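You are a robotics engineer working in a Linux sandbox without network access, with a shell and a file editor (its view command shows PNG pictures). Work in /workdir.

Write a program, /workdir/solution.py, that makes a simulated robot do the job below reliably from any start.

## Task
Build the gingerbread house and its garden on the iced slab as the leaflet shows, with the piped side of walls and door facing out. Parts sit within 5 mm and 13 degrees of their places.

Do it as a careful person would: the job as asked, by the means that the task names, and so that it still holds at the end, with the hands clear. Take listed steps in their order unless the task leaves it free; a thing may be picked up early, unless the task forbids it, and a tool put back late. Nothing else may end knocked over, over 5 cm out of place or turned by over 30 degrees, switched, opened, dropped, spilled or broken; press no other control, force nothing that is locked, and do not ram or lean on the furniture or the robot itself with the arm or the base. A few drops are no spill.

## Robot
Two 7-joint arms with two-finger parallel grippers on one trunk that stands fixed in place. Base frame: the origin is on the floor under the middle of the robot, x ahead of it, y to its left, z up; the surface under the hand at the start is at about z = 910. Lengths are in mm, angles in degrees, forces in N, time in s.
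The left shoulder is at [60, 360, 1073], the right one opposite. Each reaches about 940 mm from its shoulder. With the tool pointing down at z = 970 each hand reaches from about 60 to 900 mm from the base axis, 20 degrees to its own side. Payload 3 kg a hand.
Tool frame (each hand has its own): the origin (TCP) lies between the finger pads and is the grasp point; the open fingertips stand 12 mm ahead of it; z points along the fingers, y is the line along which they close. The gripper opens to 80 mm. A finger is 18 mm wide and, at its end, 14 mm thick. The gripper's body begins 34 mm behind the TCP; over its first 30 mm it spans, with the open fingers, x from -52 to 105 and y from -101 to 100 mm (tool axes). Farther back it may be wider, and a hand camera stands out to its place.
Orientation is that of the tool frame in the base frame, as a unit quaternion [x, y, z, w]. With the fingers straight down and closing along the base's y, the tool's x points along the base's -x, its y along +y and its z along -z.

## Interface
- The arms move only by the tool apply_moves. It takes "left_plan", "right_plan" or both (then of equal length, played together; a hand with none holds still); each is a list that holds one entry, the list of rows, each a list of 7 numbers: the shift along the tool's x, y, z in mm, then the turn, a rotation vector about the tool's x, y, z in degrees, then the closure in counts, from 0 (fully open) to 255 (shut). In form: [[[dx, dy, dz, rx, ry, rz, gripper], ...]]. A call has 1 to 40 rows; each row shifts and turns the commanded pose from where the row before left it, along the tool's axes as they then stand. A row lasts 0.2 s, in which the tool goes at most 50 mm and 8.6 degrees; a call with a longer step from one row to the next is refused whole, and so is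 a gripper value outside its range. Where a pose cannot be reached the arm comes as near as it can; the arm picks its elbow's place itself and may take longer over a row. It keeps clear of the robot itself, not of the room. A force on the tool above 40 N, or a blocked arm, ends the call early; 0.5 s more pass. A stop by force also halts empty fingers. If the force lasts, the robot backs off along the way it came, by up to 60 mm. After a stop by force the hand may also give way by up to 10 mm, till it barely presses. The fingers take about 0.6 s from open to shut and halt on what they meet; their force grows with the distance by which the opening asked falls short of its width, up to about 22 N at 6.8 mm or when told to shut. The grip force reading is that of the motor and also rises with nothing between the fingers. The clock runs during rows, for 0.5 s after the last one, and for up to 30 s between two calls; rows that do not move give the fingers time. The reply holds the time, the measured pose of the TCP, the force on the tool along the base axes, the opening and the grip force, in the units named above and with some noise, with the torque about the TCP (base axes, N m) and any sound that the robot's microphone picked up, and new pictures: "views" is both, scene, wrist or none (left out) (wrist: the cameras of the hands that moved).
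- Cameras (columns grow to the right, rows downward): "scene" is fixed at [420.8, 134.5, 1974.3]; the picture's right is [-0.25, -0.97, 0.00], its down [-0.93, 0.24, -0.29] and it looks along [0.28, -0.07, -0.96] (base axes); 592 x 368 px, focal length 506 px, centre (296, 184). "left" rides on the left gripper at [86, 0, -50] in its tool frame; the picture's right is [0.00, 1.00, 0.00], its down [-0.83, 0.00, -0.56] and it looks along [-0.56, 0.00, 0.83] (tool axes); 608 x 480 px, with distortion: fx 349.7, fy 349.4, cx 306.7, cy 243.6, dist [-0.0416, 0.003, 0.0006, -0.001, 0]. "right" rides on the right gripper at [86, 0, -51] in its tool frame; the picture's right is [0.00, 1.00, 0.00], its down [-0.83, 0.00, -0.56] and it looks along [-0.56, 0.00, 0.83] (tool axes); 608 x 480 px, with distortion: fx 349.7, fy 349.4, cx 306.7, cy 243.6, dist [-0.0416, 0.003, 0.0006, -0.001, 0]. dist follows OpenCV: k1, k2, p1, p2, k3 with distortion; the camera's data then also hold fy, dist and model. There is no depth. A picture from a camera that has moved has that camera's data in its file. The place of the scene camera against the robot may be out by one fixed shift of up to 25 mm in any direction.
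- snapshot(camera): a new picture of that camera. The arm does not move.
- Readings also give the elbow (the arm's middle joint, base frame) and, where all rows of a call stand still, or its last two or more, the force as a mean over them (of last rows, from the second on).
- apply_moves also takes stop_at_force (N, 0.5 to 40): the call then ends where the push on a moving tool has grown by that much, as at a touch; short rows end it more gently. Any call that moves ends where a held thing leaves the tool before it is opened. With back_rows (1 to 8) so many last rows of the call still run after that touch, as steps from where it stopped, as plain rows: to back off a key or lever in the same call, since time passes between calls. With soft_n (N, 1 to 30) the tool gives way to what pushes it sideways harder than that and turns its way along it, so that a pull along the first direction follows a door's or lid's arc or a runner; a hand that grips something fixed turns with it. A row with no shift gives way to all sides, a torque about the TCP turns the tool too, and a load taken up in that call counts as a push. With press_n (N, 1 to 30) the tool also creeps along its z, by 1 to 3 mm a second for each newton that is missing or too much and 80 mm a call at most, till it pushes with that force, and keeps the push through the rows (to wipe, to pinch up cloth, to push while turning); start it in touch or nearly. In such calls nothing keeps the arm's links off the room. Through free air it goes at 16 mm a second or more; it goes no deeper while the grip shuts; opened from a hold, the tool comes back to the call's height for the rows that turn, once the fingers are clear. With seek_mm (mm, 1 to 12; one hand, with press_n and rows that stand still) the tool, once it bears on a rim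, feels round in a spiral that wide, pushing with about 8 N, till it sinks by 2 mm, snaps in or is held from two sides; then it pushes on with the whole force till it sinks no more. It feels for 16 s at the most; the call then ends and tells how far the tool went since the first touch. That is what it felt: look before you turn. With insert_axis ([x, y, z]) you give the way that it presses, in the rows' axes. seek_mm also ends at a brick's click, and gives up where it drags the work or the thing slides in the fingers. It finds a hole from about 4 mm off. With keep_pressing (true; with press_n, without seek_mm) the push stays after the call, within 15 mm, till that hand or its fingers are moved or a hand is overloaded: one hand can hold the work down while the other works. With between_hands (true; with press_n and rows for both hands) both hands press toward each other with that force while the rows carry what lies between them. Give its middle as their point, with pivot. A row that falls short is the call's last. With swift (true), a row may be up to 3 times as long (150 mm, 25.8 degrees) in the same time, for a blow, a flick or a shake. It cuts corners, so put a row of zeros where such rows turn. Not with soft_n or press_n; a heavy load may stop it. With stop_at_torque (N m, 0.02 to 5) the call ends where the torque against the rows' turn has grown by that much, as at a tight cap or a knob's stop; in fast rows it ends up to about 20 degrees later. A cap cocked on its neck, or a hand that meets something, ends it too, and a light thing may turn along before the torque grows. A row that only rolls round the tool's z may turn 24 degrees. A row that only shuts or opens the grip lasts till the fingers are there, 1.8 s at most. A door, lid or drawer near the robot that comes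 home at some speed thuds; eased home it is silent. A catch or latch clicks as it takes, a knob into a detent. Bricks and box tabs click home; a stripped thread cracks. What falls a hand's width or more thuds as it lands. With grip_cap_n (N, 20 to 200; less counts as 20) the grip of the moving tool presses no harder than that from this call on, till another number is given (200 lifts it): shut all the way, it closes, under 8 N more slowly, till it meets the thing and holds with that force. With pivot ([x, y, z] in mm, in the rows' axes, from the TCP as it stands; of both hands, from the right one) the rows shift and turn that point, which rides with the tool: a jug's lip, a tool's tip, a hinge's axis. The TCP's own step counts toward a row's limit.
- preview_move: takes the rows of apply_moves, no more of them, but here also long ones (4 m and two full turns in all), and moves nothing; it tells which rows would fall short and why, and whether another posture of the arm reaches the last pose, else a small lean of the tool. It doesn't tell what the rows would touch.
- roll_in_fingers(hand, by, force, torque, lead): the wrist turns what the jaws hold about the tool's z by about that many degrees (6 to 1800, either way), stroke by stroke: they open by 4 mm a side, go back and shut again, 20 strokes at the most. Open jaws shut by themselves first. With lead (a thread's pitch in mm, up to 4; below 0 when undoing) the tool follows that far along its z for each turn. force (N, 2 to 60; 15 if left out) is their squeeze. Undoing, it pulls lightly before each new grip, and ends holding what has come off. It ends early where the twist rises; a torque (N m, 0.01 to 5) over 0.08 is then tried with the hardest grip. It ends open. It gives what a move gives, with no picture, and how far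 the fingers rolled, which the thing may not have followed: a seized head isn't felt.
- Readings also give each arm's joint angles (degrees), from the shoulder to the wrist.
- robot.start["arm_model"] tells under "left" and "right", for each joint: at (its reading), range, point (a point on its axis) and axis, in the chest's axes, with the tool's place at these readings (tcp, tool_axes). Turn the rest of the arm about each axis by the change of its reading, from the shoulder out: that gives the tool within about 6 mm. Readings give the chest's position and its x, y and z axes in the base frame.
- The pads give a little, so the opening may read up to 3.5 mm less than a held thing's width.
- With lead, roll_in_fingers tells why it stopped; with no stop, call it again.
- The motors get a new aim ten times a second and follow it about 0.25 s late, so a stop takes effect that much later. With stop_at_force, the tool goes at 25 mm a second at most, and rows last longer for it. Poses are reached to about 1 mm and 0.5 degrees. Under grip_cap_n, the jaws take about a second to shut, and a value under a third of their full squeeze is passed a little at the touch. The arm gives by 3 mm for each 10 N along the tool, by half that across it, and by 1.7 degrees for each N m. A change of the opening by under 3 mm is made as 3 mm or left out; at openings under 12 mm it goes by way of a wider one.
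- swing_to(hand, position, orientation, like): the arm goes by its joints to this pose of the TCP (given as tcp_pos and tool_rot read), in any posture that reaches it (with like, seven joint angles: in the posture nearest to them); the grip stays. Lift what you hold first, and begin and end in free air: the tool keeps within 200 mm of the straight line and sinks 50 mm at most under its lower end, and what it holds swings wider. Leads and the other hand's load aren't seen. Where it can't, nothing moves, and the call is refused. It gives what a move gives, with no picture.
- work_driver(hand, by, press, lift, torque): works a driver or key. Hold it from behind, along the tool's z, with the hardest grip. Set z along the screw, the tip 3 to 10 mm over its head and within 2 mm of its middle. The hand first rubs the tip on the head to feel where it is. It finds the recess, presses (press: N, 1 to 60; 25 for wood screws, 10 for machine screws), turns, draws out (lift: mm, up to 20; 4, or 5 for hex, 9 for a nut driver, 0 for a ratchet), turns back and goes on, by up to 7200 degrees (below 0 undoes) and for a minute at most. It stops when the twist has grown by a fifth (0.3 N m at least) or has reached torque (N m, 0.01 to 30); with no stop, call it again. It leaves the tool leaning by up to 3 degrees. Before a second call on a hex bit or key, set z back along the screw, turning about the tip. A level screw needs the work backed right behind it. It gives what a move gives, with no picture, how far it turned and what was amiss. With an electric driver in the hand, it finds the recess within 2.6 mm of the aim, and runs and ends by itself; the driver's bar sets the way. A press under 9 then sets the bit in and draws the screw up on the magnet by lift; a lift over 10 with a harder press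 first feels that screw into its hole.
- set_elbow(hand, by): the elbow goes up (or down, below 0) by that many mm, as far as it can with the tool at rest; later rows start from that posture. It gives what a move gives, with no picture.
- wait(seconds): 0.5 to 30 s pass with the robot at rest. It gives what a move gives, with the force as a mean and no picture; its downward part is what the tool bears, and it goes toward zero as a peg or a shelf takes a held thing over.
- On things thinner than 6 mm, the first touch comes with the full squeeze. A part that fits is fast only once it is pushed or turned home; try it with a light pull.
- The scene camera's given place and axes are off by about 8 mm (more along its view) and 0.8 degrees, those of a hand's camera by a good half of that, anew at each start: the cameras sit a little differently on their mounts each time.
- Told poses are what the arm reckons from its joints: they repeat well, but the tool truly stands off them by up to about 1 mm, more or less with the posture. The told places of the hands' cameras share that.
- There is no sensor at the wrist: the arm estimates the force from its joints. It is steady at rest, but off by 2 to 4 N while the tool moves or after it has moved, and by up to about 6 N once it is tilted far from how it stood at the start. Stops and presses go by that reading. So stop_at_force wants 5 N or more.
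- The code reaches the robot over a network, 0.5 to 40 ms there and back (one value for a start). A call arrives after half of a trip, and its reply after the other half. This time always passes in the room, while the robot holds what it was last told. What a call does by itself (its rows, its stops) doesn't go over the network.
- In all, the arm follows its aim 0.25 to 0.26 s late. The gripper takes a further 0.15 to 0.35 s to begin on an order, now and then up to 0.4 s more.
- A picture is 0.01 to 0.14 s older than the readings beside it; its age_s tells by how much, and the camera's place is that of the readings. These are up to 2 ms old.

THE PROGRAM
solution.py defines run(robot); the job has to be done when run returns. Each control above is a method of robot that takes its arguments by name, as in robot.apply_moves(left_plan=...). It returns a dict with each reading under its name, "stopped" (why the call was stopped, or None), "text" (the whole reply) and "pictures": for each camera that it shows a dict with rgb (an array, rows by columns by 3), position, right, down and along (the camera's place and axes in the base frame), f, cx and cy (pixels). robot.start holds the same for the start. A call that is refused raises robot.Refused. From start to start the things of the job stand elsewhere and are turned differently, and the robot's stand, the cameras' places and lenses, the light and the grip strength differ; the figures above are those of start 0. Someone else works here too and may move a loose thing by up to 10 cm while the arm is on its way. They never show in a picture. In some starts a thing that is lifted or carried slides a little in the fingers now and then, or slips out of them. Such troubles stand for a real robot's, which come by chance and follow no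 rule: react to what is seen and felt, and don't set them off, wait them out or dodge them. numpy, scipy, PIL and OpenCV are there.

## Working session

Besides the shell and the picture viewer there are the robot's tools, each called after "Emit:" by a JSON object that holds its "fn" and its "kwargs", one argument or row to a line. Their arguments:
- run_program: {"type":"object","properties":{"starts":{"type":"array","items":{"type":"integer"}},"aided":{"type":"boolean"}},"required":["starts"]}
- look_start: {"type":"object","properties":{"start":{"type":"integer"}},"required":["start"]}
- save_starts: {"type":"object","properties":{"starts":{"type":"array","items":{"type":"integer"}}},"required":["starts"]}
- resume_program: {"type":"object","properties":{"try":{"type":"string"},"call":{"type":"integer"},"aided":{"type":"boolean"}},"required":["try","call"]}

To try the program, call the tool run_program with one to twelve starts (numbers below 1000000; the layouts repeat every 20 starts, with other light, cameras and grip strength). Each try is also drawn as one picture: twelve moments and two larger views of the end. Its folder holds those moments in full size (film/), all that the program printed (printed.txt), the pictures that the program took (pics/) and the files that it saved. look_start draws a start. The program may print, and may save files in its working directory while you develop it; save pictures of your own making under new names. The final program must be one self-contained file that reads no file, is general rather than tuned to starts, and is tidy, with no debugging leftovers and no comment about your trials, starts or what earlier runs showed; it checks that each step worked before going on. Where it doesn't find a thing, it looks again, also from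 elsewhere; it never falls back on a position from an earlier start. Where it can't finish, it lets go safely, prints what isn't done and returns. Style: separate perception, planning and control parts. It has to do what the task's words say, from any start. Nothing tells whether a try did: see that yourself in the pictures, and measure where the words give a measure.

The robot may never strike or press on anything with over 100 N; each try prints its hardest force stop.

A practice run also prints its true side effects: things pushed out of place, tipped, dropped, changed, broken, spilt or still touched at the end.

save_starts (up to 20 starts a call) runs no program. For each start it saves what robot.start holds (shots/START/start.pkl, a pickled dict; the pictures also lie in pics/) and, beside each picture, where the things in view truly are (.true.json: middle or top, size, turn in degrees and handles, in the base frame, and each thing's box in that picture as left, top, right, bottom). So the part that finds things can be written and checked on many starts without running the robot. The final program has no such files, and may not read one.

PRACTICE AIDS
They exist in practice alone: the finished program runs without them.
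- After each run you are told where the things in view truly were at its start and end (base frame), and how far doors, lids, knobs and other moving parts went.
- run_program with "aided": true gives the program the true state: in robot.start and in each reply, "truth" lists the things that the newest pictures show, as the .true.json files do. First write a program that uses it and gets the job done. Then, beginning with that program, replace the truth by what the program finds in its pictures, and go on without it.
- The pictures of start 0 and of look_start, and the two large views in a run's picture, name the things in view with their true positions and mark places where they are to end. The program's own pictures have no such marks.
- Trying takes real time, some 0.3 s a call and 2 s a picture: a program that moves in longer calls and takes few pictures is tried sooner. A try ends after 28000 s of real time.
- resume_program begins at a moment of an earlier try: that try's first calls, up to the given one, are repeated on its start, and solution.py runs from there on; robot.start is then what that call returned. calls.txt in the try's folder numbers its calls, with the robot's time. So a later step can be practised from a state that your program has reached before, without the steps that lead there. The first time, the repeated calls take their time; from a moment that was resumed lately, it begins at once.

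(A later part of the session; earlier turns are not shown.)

```bash
cd /workdir; cat src/d_planning.py
```

```text
# --------------------------------------------------------------------------------------------
# Planning: reach, clearance, routes, viewpoints and grasps
# --------------------------------------------------------------------------------------------

DOWN = turn(y=180)
FULL_REACH = 712.0
UPPER_ARM, FOREARM, WRIST_OFFSET, WRIST_TO_TCP = 326.6, 392.8, 88.0, 207.0
HAND_BALLS = np.array([(0, y, -70, 45) for y in (-68, -23, 23, 68)]
                      + [(88, 0, -70, 32), (0, 0, -15, 45), (0, 0, -140, 55), (0, 0, -215, 62)], float)
UNDERSIDE = unit(box((-1, 0, 1), (-1, 0, 1), (-1,)))


class Posture:
    """How an arm stands, elbow up, for each of a stack of tool poses."""

    def __init__(self, shoulder, poses):
        self.poses = poses = np.reshape(poses, (-1, 4, 4))
        axis = poses[:, :3, 2]
        forearm = unit(poses[:, :3, 3] - WRIST_TO_TCP * axis - shoulder)
        for _ in range(4):
            outwards = unit(forearm - axis * dot(forearm, axis))
            wrist = poses[:, :3, 3] - WRIST_TO_TCP * axis - WRIST_OFFSET * outwards
            along, span = unit(wrist - shoulder), np.linalg.norm(wrist - shoulder, axis=1, keepdims=True)
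            above, length = unit(UP - along * along[:, 2:]), np.clip(span, 200, UPPER_ARM + FOREARM - 1)
            ahead = (UPPER_ARM ** 2 - FOREARM ** 2 + length ** 2) / (2 * length)
            rise = np.sqrt(UPPER_ARM ** 2 - ahead ** 2)
            slope = np.arctan2(rise, length - ahead) + np.radians(12.1)
            forearm = along * np.cos(slope) - above * np.sin(slope)
        elbow = shoulder + ahead * along + rise * above
        self.reach, self.bend = span[:, 0], angle_between(forearm, axis)
        self.swivel = angle_between(np.cross(forearm, axis), np.cross(above, along))
        roll = np.degrees(np.arctan2(dot(outwards, poses[:, :3, 1]), -dot(outwards, poses[:, :3, 0])))[:, 0]
        self.roll = (225 - np.sign(shoulder[1]) * roll) % 360 - 225
        self.links = np.stack([elbow + (wrist - elbow) * share for share in np.linspace(0, 1, 6)], 1)

    @property
    def strain(self):
        """Zero for an easy pose, growing towards the joints' ends, and infinite beyond them."""
        shares = np.array([(self.reach - 680) / (FULL_REACH - 680), (400 - self.reach) / 100, (40 - self.bend) / 32,
                           (self.bend - 140) / 25, (self.swivel - 60) / 50, (np.abs(self.roll + 45) - 120) / 35])
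        return np.where(shares.max(0) > 1, np.inf, 2 * (np.maximum(shares, 0) ** 2).sum(0))

    @property
    def underside(self):
        return np.concatenate([self.links[:, k, None] + 70 * UNDERSIDE for k in (3, 4, 5)], 1)

    def balls(self):
        """Centres and radii of balls that cover the arm."""
        centres = np.concatenate([self.links, apply(self.poses, HAND_BALLS[:, :3])], 1)
        return centres, np.r_[np.full(self.links.shape[1], 75), HAND_BALLS[:, 3]]

    def room_from(self, other):
        """For each pose, the distance to the nearest part of another arm's postures."""
        (mine, radii), (theirs, _) = self.balls(), other.balls()
        distances = np.linalg.norm(mine[:, None, :, None] - theirs[None, :, None], axis=-1)
        return (distances - radii[:, None] - radii).min((1, 2, 3))


class HeightMap:
    """The heights that a travelling hand has to stay above: the things' tops with a margin."""

    CELL, CORNER, SIZE = 4.0, np.array([0.0, -900.0]), (350, 450)

    def __init__(self, things, margin, lowest):
        tops = np.full(self.SIZE, -np.inf, np.float32)
        for thing in things:
            points = apply(thing.pose, thing.shape.cloud)
            np.maximum.at(tops, self.cells(points), points[:, 2])
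        width = 2 * round(margin / self.CELL) + 1
        grown = cv2.dilate(tops, cv2.getStructuringElement(cv2.MORPH_ELLIPSE, (width, width)))
        self.heights = np.maximum(grown + margin, lowest)

    def cells(self, points):
        cells = np.clip(((points[..., :2] - self.CORNER) / self.CELL).astype(int), 0, np.subtract(self.SIZE, 1))
        return cells[..., 0], cells[..., 1]

    def lift(self, posture, points):
        """How far each pose has to rise for the arm, and points that ride on the tool, to be clear."""
        points = np.concatenate([apply(posture.poses, points), posture.underside], 1)
        return np.maximum((self.heights[self.cells(points)] - points[..., 2]).max(1), 0)


def hand_points(gap):
    cloud = hand_shape(10 * int(np.ceil(gap / 10))).cloud
    return cloud[cloud[:, 2] > -112]


def stride(a, b):
    """The length of a move, with a degree counted as five millimetres."""
    step = untwist(inverse(a) @ b)
    return max(np.linalg.norm(step[:3]), 5 * np.linalg.norm(step[3:]))


def blend(a, b, share):
    return a @ twist(share * untwist(inverse(a) @ b))


def glide(shoulder, start, end):
    """Close poses from start to end in a straight line, rolling the way that the wrist can follow."""
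    tilt = aligning(start[:3, 2], end[:3, 2])
    roll = untwist(inverse(tilt @ start) @ end)[5]
    paths = []
    for way in (roll, roll - np.copysign(360, roll)):
        shares = np.linspace(0, 1, int(max(stride(start, end), 5 * abs(way)) / 12) + 2)
        paths.append(np.array([placed_at(start[:3, 3] + share * (end - start)[:3, 3],
                                         twist(share * untwist(tilt)) @ start @ turn(z=share * way)) for share in shares]))
    return min(paths, key=lambda path: np.abs(np.diff(Posture(shoulder, path).roll)).max() > 180)


def eased(shoulder, path):
    """The path with the tool leaning outwards wherever the arm would not reach otherwise."""
    path = path.copy()
    for _ in range(40):
        for k in np.nonzero(Posture(shoulder, path).reach > FULL_REACH + 1)[0]:
            axis = unit(np.cross(path[k, :3, 3] - shoulder, UP))
            path[k] = about(path[k, :3, 3], turn(*axis)) @ path[k]
    return path


def route(shoulder, start, end, points, heights):
    """A path that rises as far as needed, crosses over all that is in the way, and comes down."""
    path = glide(shoulder, start, end)
    for _ in range(3):
        levels = path[:, 2, 3] + heights.lift(Posture(shoulder, eased(shoulder, path)), points)
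        path[:, 2, 3] = np.minimum(np.maximum.accumulate(levels), np.maximum.accumulate(levels[::-1])[::-1])
        steps = np.arange(len(path))
        path[:, 2, 3] = (path[:, 2, 3] - 12 * np.abs(steps[:, None] - steps)).max(1)
    rise, descent = glide(shoulder, start, path[0]), glide(shoulder, path[-1], end)
    return np.concatenate([[start], eased(shoulder, np.concatenate([rise[1:-1], path, descent[1:-1]])), [end]])


class Viewpoints:
    """The poses from which an arm's camera can look at a point, clear of the scene and the other arm."""

    def __init__(self, shoulder, point, distances, heights, other=None):
        grid = np.array(list(itertools.product(range(-180, 180, 15), range(25, 100, 10), distances, (0, -14, 14))))
        azimuth, depression = np.radians(grid[:, :2].T)
        sights = np.c_[np.cos(depression) * np.cos(azimuth), np.cos(depression) * np.sin(azimuth), -np.sin(depression)]
        eyes = point - grid[:, 2:3] * sights
        poses = np.tile(np.eye(4), (len(grid), 1, 1))
        poses[:, :3, :3] = Rotation.from_euler("ZY", np.c_[grid[:, 0], 124 + grid[:, 1] + grid[:, 3]], True).as_matrix()
        poses[:, :3, 3] = eyes - poses[:, :3, :3] @ CAMERA_IN_TOOL[:3, 3]
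        costs = Posture(shoulder, poses).strain + np.abs(grid[:, 3]) / 20
        keep = np.nonzero(np.isfinite(costs))[0]
        posture = Posture(shoulder, poses[keep])
        free = heights.lift(posture, hand_points(80)[::3]) <= 0
        keep = keep[free if other is None else free & (posture.room_from(other) > 35)]
        self.point, self.poses, self.eyes, self.costs = point, poses[keep], eyes[keep], costs[keep]

    def nearest(self, azimuth, depression):
        """The pose that looks most nearly in the given direction."""
        wish = apply(turn(z=azimuth) @ turn(y=depression), (1, 0, 0))
        askew = (np.degrees(np.arctan2(-self.poses[:, 0, 1], self.poses[:, 1, 1])) - azimuth + 180) % 360 - 180
        return self.poses[np.argmin(self.costs + angle_between(self.point - self.eyes, wish) / 6 + np.abs(askew) / 30)]

    def best_for(self, thing, others, eyes, start):
        """The pose whose picture, added to those from other eyes, tells most about a thing's pose."""
        known = np.diag(np.array([5, 5, 5, 8, 8, 8]) ** -2.0) + sum(information(thing, others, eye) for eye in eyes)
        costs = self.costs + np.array([stride(start, pose) for pose in self.poses]) / 500
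        lever = np.r_[1, 1, 1, np.full(3, np.radians(thing.shape.radius))] ** 2
        tried = []
        for k in np.argsort(costs):
            if len(tried) < 30 and all(np.linalg.norm(self.eyes[k] - self.eyes[j]) > 70 for _, j in tried):
                doubt = np.sqrt(np.diag(np.linalg.inv(known + information(thing, others, self.eyes[k]))) @ lever)
                tried.append((6 * np.log(doubt) + costs[k], k))
        return self.poses[min(tried)[1]]


def information(thing, others, eye):
    """The normal matrix that a picture from eye would add to the fit of a thing's pose."""
    total = np.zeros((6, 6))
    for colour in thing.colours:
        local, across = outline(thing, colour, others, eye)
        pull = across / dot(across, across)
        slopes = np.c_[pull, np.radians(np.cross(local - thing.shape.middle, pull))]
        total += slopes.T @ slopes
    return total


class Surroundings:
    """The things near a point, for exact checks of a hand's clearance."""

    def __init__(self, things, point, backdrop):
        near = [thing for thing in things if np.linalg.norm(thing.middle - point) < thing.shape.radius + 170]
        self.trays = [(inverse(thing.pose), thing.shape) for thing in near if not isinstance(thing, Part)]
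        self.edges, self.points = (
            np.vstack([np.zeros((0, 3))] + [apply(thing.pose, thing.shape.cloud if of_parts else thing.shape.edges[0])
                                            for thing in near if isinstance(thing, Part) == of_parts])
            for of_parts in (False, True))
        self.backdrop, self.heights = backdrop, HeightMap(things, 10, TABLE + 20)

    def room(self, pose, gap):
        """The hand's distance from the surroundings, up to 8 mm; that from table and trays counts double."""
        corners = apply(pose, hand_shape(gap).corners)
        low = corners[corners[:, 2] < TABLE + 32]
        room = 2 * min([corners[:, 2].min() - TABLE]
                       + [shape.distance(apply(back, low)).min() for back, shape in self.trays if len(low)])
        if room > 1:
            room = min(room, hand_room(pose, gap, self.points))
        return min(room, 2 * hand_room(pose, gap, self.edges)) if room > 1 else room

    def hindrance(self, shoulder, tools):
        """For each tool pose, the cost of the arm's strain and of its nearness to the scene and the leaflet."""
        posture = Posture(shoulder, tools)
        corners = apply(inverse(self.backdrop.pose) @ tools, hand_shape(40).corners)
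        depths = -self.backdrop.shape.distance(corners.reshape(-1, 3)).reshape(len(tools), -1).min(1)
        costs = np.maximum(posture.strain, Posture(shoulder, shift(z=20) @ tools).strain) + np.maximum(depths, 0) / 10
        return np.where(self.heights.lift(posture, np.zeros((0, 3))) > 0, np.inf, costs)


def hand_room(pose, gap, points):
    """The hand's distance from points, counted up to 8 mm."""
    local = pose[:3, :3].T @ (points - pose[:3, 3]).T
    x, y, z = np.abs(local[0]), np.abs(local[1]), local[2]
    near = ((z < -26) & (((x < 31) & (y < 110)) | ((y < 27) & (x < 115)))) | ((z < 20) & (x < 19) & (y < gap / 2 + 34))
    return hand_shape(gap).distance(local.T[near]).min(initial=8.0) if near.any() else 8.0


@dataclass
class Hold:
    """A part's pose, the tool's pose on it and the opening with which the fingers come or go."""
    cost: float
    part: np.ndarray = None
    tool: np.ndarray = None
    gap: int = 80


@dataclass
class Transfer:
    arm: object
    grip: Grip
    pick: Hold
    put: Hold

    @property
    def cost(self):
        return self.grip.cost + self.pick.cost + self.put.cost


def best_hold(part, grip, poses, costs, around, limit, lying=None):
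    """Of the poses in which a part may be held, the one at which a grip is easiest and has most room.

    Till the fingers shut, the part may be lying otherwise.
    """
    best = Hold(limit)
    for k in np.argsort(costs):
        if not costs[k] < best.cost:
            break
        tool, own_points = poses[k] @ grip.pose, apply(poses[k] if lying is None else lying, part.shape.cloud)
        for play in (9, 6, 3.5):
            gap, cost = min(80, round(grip.width + 2 * play)), costs[k] + (9 - play) / 6
            needed = max(6 / (max(best.cost - cost, 0) + 1), 1)
            room = 2 * hand_room(tool, gap, own_points) if cost < best.cost else 0
            for step in (0, 15, 35, 60):
                for way in (tool @ shift(z=-step), shift(z=step) @ tool)[:1 + bool(step)]:
                    room = min(room, around.room(way, gap)) if room > needed else room
            if room > needed:
                best = Hold(cost + max(6 / room - 1, 0), poses[k], tool, gap)
    return best


def start_poses(part):
    """The poses in which a part may be taken, and their costs. A lying rod swings into line as the fingers shut."""
    poses = level(part) @ part.kind.symmetries
    swings = (0, -12, 12, -24, 24) if part.kind is WAFERS else (0,)
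    return (np.concatenate([about(part.middle, turn(z=swing)) @ poses for swing in swings]),
            np.repeat(np.abs(swings) / 4, len(poses)))


def plan_transfer(arms, part, goals, goal_costs, world, limit=24.0):
    """The arm and grip that take a part most easily from where it is to one of the goal poses."""
    things, (starts, start_costs) = world.scene(part), start_poses(part)
    here = Surroundings(things, part.middle, world.backdrop)
    there = Surroundings(things, goals[:, :3, 3].mean(0), world.backdrop)
    options = []
    for arm, grip in itertools.product(arms, part.kind.grips):
        picks = here.hindrance(arm.shoulder, starts @ grip.pose) + start_costs
        picks += max(0, -part.middle[1] * np.sign(arm.shoulder[1])) / 100
        if np.isfinite(picks.min()):
            puts = there.hindrance(arm.shoulder, goals @ grip.pose) + goal_costs
            options.append((grip.cost + picks.min() + puts.min(), arm, grip, picks, puts))
    best = None
    for bound, arm, grip, picks, puts in sorted(options, key=lambda option: option[0]):
        if bound >= limit:
            break
        pick = best_hold(part, grip, starts, picks, here, limit - grip.cost - puts.min(), part.pose)
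        if pick.tool is not None:
            put = best_hold(part, grip, goals, puts, there, limit - grip.cost - pick.cost)
            if put.tool is not None:
                best = Transfer(arm, grip, pick, put)
                limit = best.cost - 0.3
    return best


def level(part):
    """A part's pose; a round one is turned about its own axis so that its y axis lies level."""
    return part.pose @ turn(z=heading(part.pose[2, :2])) if part.kind.round else part.pose


def seat_goals(part, slab):
    """The poses in which a part may be let go over its seat, and their costs."""
    seats = slab.pose @ part.seat @ part.kind.symmetries
    lifts = np.array([0.7, 2.5, 4.5])
    return np.concatenate([shift(z=lift) @ seats for lift in lifts]), np.repeat(lifts - lifts[0], len(seats))


def parking_goals(part, world):
    """Poses in which a part may be let go on a free spot of the board, and their costs.

    A gumdrop may lean a little, since it then drops onto its foot.
    """
    board, rest = world.board, part.kind.rests[0]
    others = np.vstack([apply(thing.pose, thing.shape.cloud) for thing in world.scene(part, board)])
    spots = apply(board.pose, box(range(-88, -57, 10), range(25, 160, 10), (0,)))
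    spot = max(spots, key=lambda spot: np.linalg.norm((others - spot)[:, :2], axis=1).min())
    leans = (0, 10, 20, 30) if part.kind in GUMDROP_KINDS.values() else (0,)
    goals, costs = [], []
    for yaw, lean in itertools.product(range(0, 360, 15), leans):
        orientation = turn(z=yaw) @ turn(y=-lean) @ rest
        goal = placed_at(spot + (resting_height(part.shape, orientation) + 1.5) * UP, orientation) @ shift(*-part.shape.middle)
        overhang = board.shape.distance(apply(inverse(board.pose) @ shift(z=-4) @ goal, part.shape.corners)).max()
        room = part.shape.distance(apply(inverse(goal), others)).min()
        goals.append(goal)
        costs.append((lean / 15) ** 2 + max(12 - room, 0) + max(overhang - part.shape.radius / 2, 0))
    return np.array(goals), np.array(costs)


def footprint_room(tray, others, move):
    """The least distance from other things that a tray keeps while it slides by a level move."""
    points = np.vstack([apply(thing.pose, thing.shape.cloud) for thing in others])
    points = apply(inverse(tray.pose), points[points[:, 2] < TABLE + 25])
    low, high = tray.shape.corners.min(0)[:2], tray.shape.corners.max(0)[:2]
    steps = np.linspace(0, 1, 12)[:, None, None] * (move @ tray.pose[:3, :3])[:2]
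    return np.maximum(low - points[:, :2] + steps, points[:, :2] - steps - high).max(2).min()


def plan_draw(tray, needs, others):
    """The shortest slide of a tray after which each (shoulder, point on it, distance) need is met."""
    moves = box(range(0, -241, -8), range(-48, 49, 8), (0,))
    excess = np.max([np.linalg.norm((apply(tray.pose, point) + moves - shoulder)[:, :2], axis=1) - distance
                     for shoulder, point, distance in needs], 0)
    costs = np.linalg.norm(moves * [1, 1.5, 1], axis=1) + 20 * np.maximum(excess, 0)
    wanted = min(footprint_room(tray, others, moves[0] * 0), 8)
    return moves[min(np.argsort(costs)[:100],
                     key=lambda k: costs[k] + 15 * max(wanted - footprint_room(tray, others, moves[k]), 0))]
```

```bash
cd /workdir; cat src/e_control.py src/f_finding.py
```

```text
# --------------------------------------------------------------------------------------------
# Control: the arms
# --------------------------------------------------------------------------------------------


class Setback(Exception):
    """A step did not work; the message says what was seen or felt."""


def paced(path, speed):
    """The poses, one for each row, that follow a path at up to speed mm a row, gently at both ends."""
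    marks = np.r_[0, np.cumsum([stride(a, b) for a, b in itertools.pairwise(path)])]
    poses, done = [], 0.0
    while done < marks[-1] - 0.01:
        done = min(done + min(speed, 7 + 0.7 * done, 4 + 0.4 * (marks[-1] - done)), marks[-1])
        k = np.searchsorted(marks, done)
        poses.append(blend(path[k - 1], path[k], (done - marks[k - 1]) / (marks[k] - marks[k - 1])))
    return poses


class Arm:
    """One arm with its hand and camera. Its goal is the pose that it was last told to take."""

    def __init__(self, rig, side):
        self.rig, self.side, self.camera, self.closure = rig, side, Camera(), 0
        start = rig.robot.start
        self.shoulder = np.add(start["chest position"], start["arm_model"][side]["point"][0])
        self.rest = shift(470, self.shoulder[1], TABLE + 260) @ DOWN
        self.hand = Thing("hand", hand_shape(80))
        self.read(start)
        self.goal = self.pose

    @property
    def pose(self):
        return self.hand.pose

    @property
    def posture(self):
        return Posture(self.shoulder, self.pose)

    def read(self, reply):
        self.gap, self.force = reply[f"{self.side}_finger_gap"], np.array(reply[f"{self.side}_wrist_force"])
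        pose = shift(*reply[f"{self.side}_tcp_pos"])
        pose[:3, :3] = Rotation.from_quat(reply[f"{self.side}_tool_rot"]).as_matrix()
        self.hand.pose, self.hand.shape = pose, hand_shape(round(self.gap))

    def play(self, poses, **options):
        """Plays one row for each pose. Returns why the robot stopped, or None."""
        for first in range(0, len(poses), 40):
            chunk = poses[first:first + 40]
            rows = [[*map(float, untwist(inverse(a) @ b)), self.closure] for a, b in itertools.pairwise([self.goal, *chunk])]
            reply = self.rig.robot.apply_moves(**{f"{self.side}_plan": [rows]}, **options)
            for arm in self.rig.arms:
                arm.read(reply)
            self.goal = self.pose if reply["stopped"] else chunk[-1]
            if reply["stopped"]:
                return reply["stopped"]
        return None

    def follow(self, path, speed):
        """Follows a path through free air to its end."""
        stopped = self.play(paced([self.goal, *path], speed) + [path[-1]])
        if not stopped and stride(self.pose, self.goal) > 6:
            stopped = self.play([self.goal] * 4)
        if stopped or stride(self.pose, self.goal) > 8:
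            self.goal = self.pose
            raise Setback(f"the {self.side} arm did not arrive: {stopped or 'it fell short'}")

    def feel_way(self, pose, speed=3.0, force=8.0):
        """Goes slowly straight to a pose, unless it meets something. Returns how far it stays short."""
        self.play(paced([self.goal, pose], speed) + [pose], stop_at_force=force)
        return np.linalg.norm((pose - self.pose)[:3, 3])

    def settle(self, pose, point, tolerance=0.25):
        """Takes a pose so exactly that a point in the tool frame is within tolerance, sideways."""
        self.follow([pose], 6)
        for _ in range(4):
            error = apply(pose, point) - apply(self.pose, point)
            if np.linalg.norm(error[:2]) < tolerance:
                break
            self.follow([shift(*0.8 * error[:2]) @ self.goal], 6)

    def press(self, pose, force=17.0):
        """Goes down towards a pose till the fingertips touch, and then bears on what they touch."""
        self.feel_way(pose, 3, 6)
        for _ in range(8):
            if self.force[2] > force:
                return
            self.play([shift(z=-np.clip((force - self.force[2]) / 3, 1, 3)) @ self.goal] * 3)
        raise Setback("the fingertips find nothing to bear on")

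    def set_opening(self, gap):
        """Opens the fingers to a width, or with 0 shuts them on what lies between them."""
        self.closure = round(255 * (1 - gap / 80))
        self.play([self.goal] * 3)


class Rig:
    """Both arms, kept out of each other's way."""

    def __init__(self, robot, world):
        self.robot, self.world = robot, world
        self.arms = self.left, self.right = Arm(self, "left"), Arm(self, "right")
        self.lowest = TABLE + 150

    def other(self, arm):
        return self.right if arm is self.left else self.left

    def idle_arms(self):
        return [arm for arm in self.arms if not self.world.load(arm.hand)]

    def nearer_arm(self, point):
        return min(self.idle_arms(), key=lambda arm: np.linalg.norm(point - arm.shoulder))

    def heights(self, margin):
        world = self.world
        things = [thing for thing in [*world.scene(), world.backdrop]
                  if thing.known and thing.carrier not in (self.left.hand, self.right.hand)]
        return HeightMap(things, margin, self.lowest)

    def path_to(self, arm, target):
        load = [apply(part.local, part.shape.cloud) for part in self.world.load(arm.hand)]
        points = np.vstack([hand_points(min(arm.gap, 80)), *load])
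        return route(arm.shoulder, arm.goal, target, points, self.heights(14 if load else 22))

    def travel(self, arm, target):
        """Takes the hand, and what it holds, over everything to a pose; an idle arm in its way gives way."""
        if stride(arm.goal, target) < 1:
            return
        path = self.path_to(arm, target)
        if target is not arm.rest:
            self.make_way(arm, path)
        arm.follow(path, 24 if self.world.load(arm.hand) else 40)

    def make_way(self, arm, poses):
        other = self.other(arm)
        if other in self.idle_arms() and Posture(arm.shoulder, poses).room_from(other.posture).min() < 25:
            self.withdraw(other)

    def withdraw(self, arm):
        self.travel(arm, arm.rest)

    def shot(self, arm, picture=None):
        """A new picture of an arm's camera, or a given one, with the hands as they stand."""
        picture = picture or self.robot.snapshot(camera=arm.side)["pictures"][arm.side]
        return Shot(picture, arm.camera, [Thing("hand", each.hand.shape, pose=each.pose) for each in self.arms])

    def viewpoints(self, arm, point, distances, avoided=None):
        """Where an arm can look at a point from, clear of the given poses of the other arm."""
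        other = self.other(arm)
        if avoided is None:
            avoided = other.rest if other in self.idle_arms() else other.pose
        views = Viewpoints(arm.shoulder, point, distances, self.heights(22), Posture(other.shoulder, avoided))
        if not len(views.poses):
            raise Setback(f"the {arm.side} camera cannot get a view")
        return views

    def look_from(self, arm, pose):
        self.travel(arm, pose)
        if arm.closure:
            arm.set_opening(80)
        return self.shot(arm)

    def look_at(self, arm, point, distance, azimuth, depression):
        """A picture of a point from about the given side, counted from the way that the arm points."""
        views = self.viewpoints(arm, point, (distance, 1.25 * distance))
        return self.look_from(arm, views.nearest(heading(point - arm.shoulder) + azimuth, depression))


# --------------------------------------------------------------------------------------------
# Perception with the arms: finding things and measuring where they are
# --------------------------------------------------------------------------------------------


def yaws(limit, step, around=0.0):
    return [turn(z=around + angle) for angle in np.arange(-limit, limit + 0.1, step)]


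def resting_height(shape, orientation):
    """How high the middle of a shape lies above the surface that it rests on."""
    return -apply(orientation, shape.corners - shape.middle)[:, 2].min()


@functools.lru_cache(maxsize=None)
def lying_turns(kind):
    """For each way that a part can lie, the orientations at all headings that look different."""
    ways = []
    for rest in kind.rests:
        turns = []
        for yaw in np.arange(0, 360, 7.5 if kind.shape.radius > 50 else 15 if kind.shape.radius > 20 else 30):
            alike = (turn(z=yaw) @ rest @ kind.symmetries)[:, :3, :3]
            if all(np.abs(alike - other[:3, :3]).max((1, 2)).min() > 0.05 for other in turns):
                turns.append(turn(z=yaw) @ rest)
        ways.append((rest, turns))
    return ways


def distinct(candidates):
    """Of scored poses, best first, those that do not lie where a better one does."""
    kept = []
    for score, pose in candidates:
        if all(np.linalg.norm((pose - other)[:2, 3]) > 70 for _, other in kept):
            kept.append((score, pose))
    return kept


def misfit(part, pose):
    """How far a part is from a pose, in mm and degrees, allowing for its symmetries."""
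    errors = inverse(pose) @ part.pose @ part.kind.symmetries
    angles = np.degrees(Rotation.from_matrix(errors[:, :3, :3]).magnitude())
    error, middle = errors[angles.argmin()], part.shape.middle
    angle = angle_between(error[:3, 2], UP) if part.kind.round else angles.min()
    return np.linalg.norm(apply(error, middle) - middle), angle


class Finder:
    """Keeps the world's poses up to date from the hand cameras."""

    TILES = box((480, 700, 920), range(-550, 551, 220), (0,))

    def __init__(self, rig):
        self.rig, self.world = rig, rig.world

    def survey(self):
        """Calibrates both cameras on the slab and finds the trays and all loose parts."""
        rig, world = self.rig, self.world
        first = [rig.shot(arm, rig.robot.start["pictures"][arm.side]) for arm in rig.arms]
        self.find_slab(first)
        world.backdrop.pose = world.slab.pose
        shots = self.calibrate(rig.left, first[0]) + self.calibrate(rig.right, first[1])
        fit([Unknown(world.slab, [3, 3, 0, 0, 0, 1], world.slab.pose)], shots, [world.slab], (2.5, 2), calibrate=True)
        rack_shots = self.find_tray(world.rack, rig.left, apply(world.slab.pose, (-60, 330, 0)))
        self.tell_gables_apart(rack_shots)
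        shots += first + rack_shots + self.find_tray(world.board, rig.right, apply(world.slab.pose, (-60, -300, 0)))
        for part in world.parts:
            found = [] if part.known else self.candidates(part, shots, self.TILES, 115)
            if found and found[0][0] > 0.7:
                part.pose = found[0][1]
        rig.lowest = TABLE + 50

    def find_slab(self, shots):
        """Finds the slab's pattern of slots in the given pictures, or else in new ones."""
        slab, height = self.world.slab, TABLE + SLAB_HEIGHT / 2
        guess = slab.middle if slab.known else np.array([700.0, 0.0, height])
        others = [thing for thing in self.world.scene(slab) if thing.carrier is not slab]
        lookouts = itertools.product(((0, 0, 0), (0, 200, 0), (0, -200, 0), (-150, 0, 0)), self.rig.idle_arms())
        for step, arm in [(None, None), *lookouts]:
            if arm:
                shots = [self.rig.look_at(arm, guess + step, 380, 0, 65)]
            centre = np.r_[guess[:2], height]
            slab.pose = sweep(SLAB, "dark", Clues(shots, others), centre, yaws(40, 2), 240, cell=2.5)[0][1]
            if fit([Unknown(slab, [20, 20, 0, 0, 0, 5], slab.pose)], shots, self.world.scene(), (10, 6, 4, 3)) > 0.4:
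                return
        raise Setback("the slab is not to be seen")

    def follow_slab(self, shots):
        """Updates the slab's pose from pictures that show it. Returns how far it has moved."""
        slab = self.world.slab
        before = slab.pose
        if fit([Unknown(slab, [3, 3, 0, 0, 0, 1.5], before)], shots, self.world.scene(), (6, 3, 2)) < 0.6:
            self.find_slab(shots)
        return stride(before, slab.pose)

    def calibrate(self, arm, first):
        """Learns how a camera sits on its hand from views all round the slab, and its white from the icing."""
        slab = self.world.slab
        for _ in range(3):
            middle = apply(slab.pose, (-42, 0, 0))
            shots = [self.rig.look_at(arm, middle, 290, *side) for side in ((-90, 62), (0, 38), (0, 80), (90, 62))]
            unknown = Unknown(slab, [10, 10, 0, 0, 0, 3], slab.pose)
            fit([unknown], [first, *shots], [slab], (12, 8, 4, 2.5, 2), calibrate=True)
            if all(match.matched >= 0.6 * match.expected for match in unknown.matches):
                break
            first, arm.camera.mount.value = shots[-1], np.zeros(6)
            self.find_slab([first])
        else:
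            raise Setback(f"the {arm.side} camera's pictures of the slab do not agree")
        icing = apply(slab.pose, box(range(-160, 80, 10), range(-125, 130, 10), (0,)))
        white = np.median(np.vstack([sample(shot.rgb, pixels[None, shot.shows(pixels)])[0]
                                     for shot in shots for pixels in [shot.project(icing)]]), 0)
        arm.camera.gains = np.float32(white.mean() / white)
        return shots

    def find_tray(self, tray, arm, guess):
        """Finds the rack or the board with the parts that it holds. Returns the pictures."""
        world = self.world
        parts = world.load(tray) if tray.known else [p for p in world.parts if p.tray is tray and p.home is not None]
        places = [part.local if tray.known else part.home for part in parts]
        pieces = [(colour, apply(place, corners)) for part, place in zip(parts, places) for colour, corners in part.shape.pieces]
        laden = Thing(tray.name, Shape(tray.shape.pieces + pieces), ("wood", "brown", "green"))
        others = [thing for thing in world.scene(tray) if thing.carrier is not tray]
        centre, shots = np.r_[guess[:2], TABLE + resting_height(tray.shape, turn())], []
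        for azimuth in (0, -50, 50, 0):
            shots.append(self.rig.look_at(arm, centre, 330, azimuth, 70))
            laden.pose = sweep(tray.shape, "wood", Clues(shots[-1:], others), centre, yaws(36, 3), 180, cell=3, rim=15)[0][1]
            centre = apply(laden.pose, tray.shape.middle)
            shots.append(self.rig.look_at(arm, centre, 300, azimuth + 40 * np.sign(arm.shoulder[1]), 55))
            if fit([Unknown(laden, [10, 10, 0, 0, 0, 4])], shots[-2:], others, (14, 8, 4, 3)) > 0.4:
                tray.pose = laden.pose
                for part, place in zip(parts, places):
                    part.carrier, part.local = tray, place
                return shots
        raise Setback(f"the {tray.name} is not to be seen")

    def tell_gables_apart(self, shots):
        plain, starred = self.world.parts[:2]
        piping = [np.mean([sample(shot.cue("piping"), shot.project(apply(gable.pose, STAR))[None]) for shot in shots[-2:]])
                  for gable in (plain, starred)]
        if piping[0] > piping[1] + 0.15:
            plain.local, starred.local = starred.local, plain.local

    def candidates(self, part, shots, centres, radius):
        """Scored poses of a part, lying in any way near the centres, best first."""
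        clues, found = Clues(shots, self.world.scene(part)), []
        for centre, (rest, turns) in itertools.product(centres, lying_turns(part.kind)):
            middle = np.r_[centre[:2], TABLE + resting_height(part.shape, rest) + 10]
            found += sweep(part.shape, part.colours[0], clues, middle, turns, radius, (-10, -4, 2, 8))[:3]
        return sorted(found, key=lambda result: -result[0])

    def recognise(self, part, shots, guesses):
        """Fits guessed poses, each also turned back to front, and takes the best if the pictures bear it out."""
        before, results = part.pose, []
        flips = (0,) if part.kind.two_faced else (0, 180)
        for guess, flip in itertools.product(guesses, flips):
            part.pose = about(apply(guess, part.shape.middle), turn(z=flip)) @ guess
            unknown = Unknown(part, [6, 6, 4, 4, 4, 8])
            fit([unknown], shots, self.world.scene(), (10, 6, 3, 2))
            results.append((2 * unknown.matched - unknown.expected, unknown.support, part.pose))
        _, support, pose = max(results, key=lambda result: result[0])
        part.pose = pose if support > 0.6 else before
        return support > 0.6

    def inspect(self, part):
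        """Looks closely at the place where a part is thought to be. Returns the pictures, if it is there."""
        point, arm = part.middle, self.rig.nearer_arm(part.middle)
        shots = [self.rig.look_at(arm, point, 190, *side) for side in ((-40, 55), (40, 55))]
        if part.carrier and self.recognise(part, shots, [part.pose]):
            return shots
        shots.append(self.rig.look_at(arm, point, 190, 0, 85))
        guesses = [part.pose] + [pose for _, pose in self.candidates(part, shots, [point], 50)[:7]]
        if self.recognise(part, shots, guesses):
            part.put_on(None)
            return shots
        return None

    def locate(self, part):
        """Finds out exactly where a part is, searching if need be. Returns the pictures that show it."""
        rig, world, carrier = self.rig, self.world, part.carrier
        shots = part.known and self.inspect(part)
        if not shots and carrier:
            arm = rig.nearer_arm(carrier.middle)
            if carrier is world.slab:
                self.follow_slab([rig.look_at(arm, carrier.middle, 330, 0, 70)])
            else:
                self.find_tray(carrier, arm, carrier.middle)
            shots = self.inspect(part)
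        return shots or self.search(part)

    def search(self, part):
        """Looks over the table for a part, beginning where it was last."""
        start = (part if part.known else part.tray).middle
        spots = [np.r_[start[:2], TABLE + 15], *sorted(box((560, 800), (-420, -140, 140, 420), (TABLE + 15,)),
                                                     key=lambda spot: np.linalg.norm(spot - start))]
        for spot in spots:
            part.forget()
            arm = self.rig.nearer_arm(spot)
            shots = [self.rig.look_at(arm, spot, 320, *side) for side in ((-45, 60), (0, 80), (45, 60))]
            for score, pose in distinct(self.candidates(part, shots, spot + box((-90, 90), (-90, 90), (0,)), 95))[:2]:
                part.pose = pose
                found = score > 0.5 and self.inspect(part)
                if found:
                    return found
        part.forget()
        raise Setback("it is nowhere to be seen")

    def confirm(self, part, shots, shot):
        """Refines a part's pose with one more picture, which must still show it there."""
        unknown = Unknown(part, [3, 3, 3, 3, 3, 5])
        fit([unknown], [*shots, shot], self.world.scene(), (5, 3, 2))
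        latest = [match for match in unknown.matches if match.shot is shot]
        if sum(match.matched for match in latest) < 0.4 * sum(match.expected for match in latest):
            raise Setback("it is no longer where it was")

    def measure(self, part, holder, watcher):
        """Measures a held part against the slab, with the holder's camera and the other one."""
        shots, slab = [self.rig.shot(watcher), self.rig.shot(holder)], self.world.slab
        scene, before = self.world.scene(), part.local
        slides = [(0, 0, 0, 0, 0, 0)] + [(x, 0, z, 0, tilt, 0) for x, z, tilt in box((0, -8, 8), (0, 8), (0, -15, 15))]
        for count, slide in enumerate(slides):
            part.local = twist(slide) @ before
            if count:
                fit([Unknown(part, [8, 0.5, 8, 1, 15, 1], holder.pose)], shots[:1], scene, (12, 8, 4))
            unknowns = [Unknown(part, [3, 0.7, 3, 1.5, 5, 1.5], holder.pose), Unknown(slab, [1, 1, 0, 0, 0, 0.3], slab.pose)]
            fit(unknowns, shots, scene, (8, 4, 2.5, 2))
            if unknowns[1].support < 0.4:
                part.local = before
                raise Setback("the slab is no longer where it was")
            if unknowns[0].support > 0.6:
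                return
        part.local = before
        raise Setback("it is not seen in the fingers")

    def in_place(self, part, shots):
        """Whether pictures show a part in its place on the slab."""
        slab = self.world.slab
        unknowns = [Unknown(part, [2, 2, 2, 4, 4, 4]), Unknown(slab, [1, 1, 0, 0, 0, 0.3], slab.pose)]
        part.put_on(None)
        support = fit(unknowns, shots, self.world.scene(), (6, 4, 2.5, 2))
        part.put_on(slab)
        distance, angle = misfit(part, slab.pose @ part.seat)
        return support > 0.5 and distance < 3.5 and angle < 9
```

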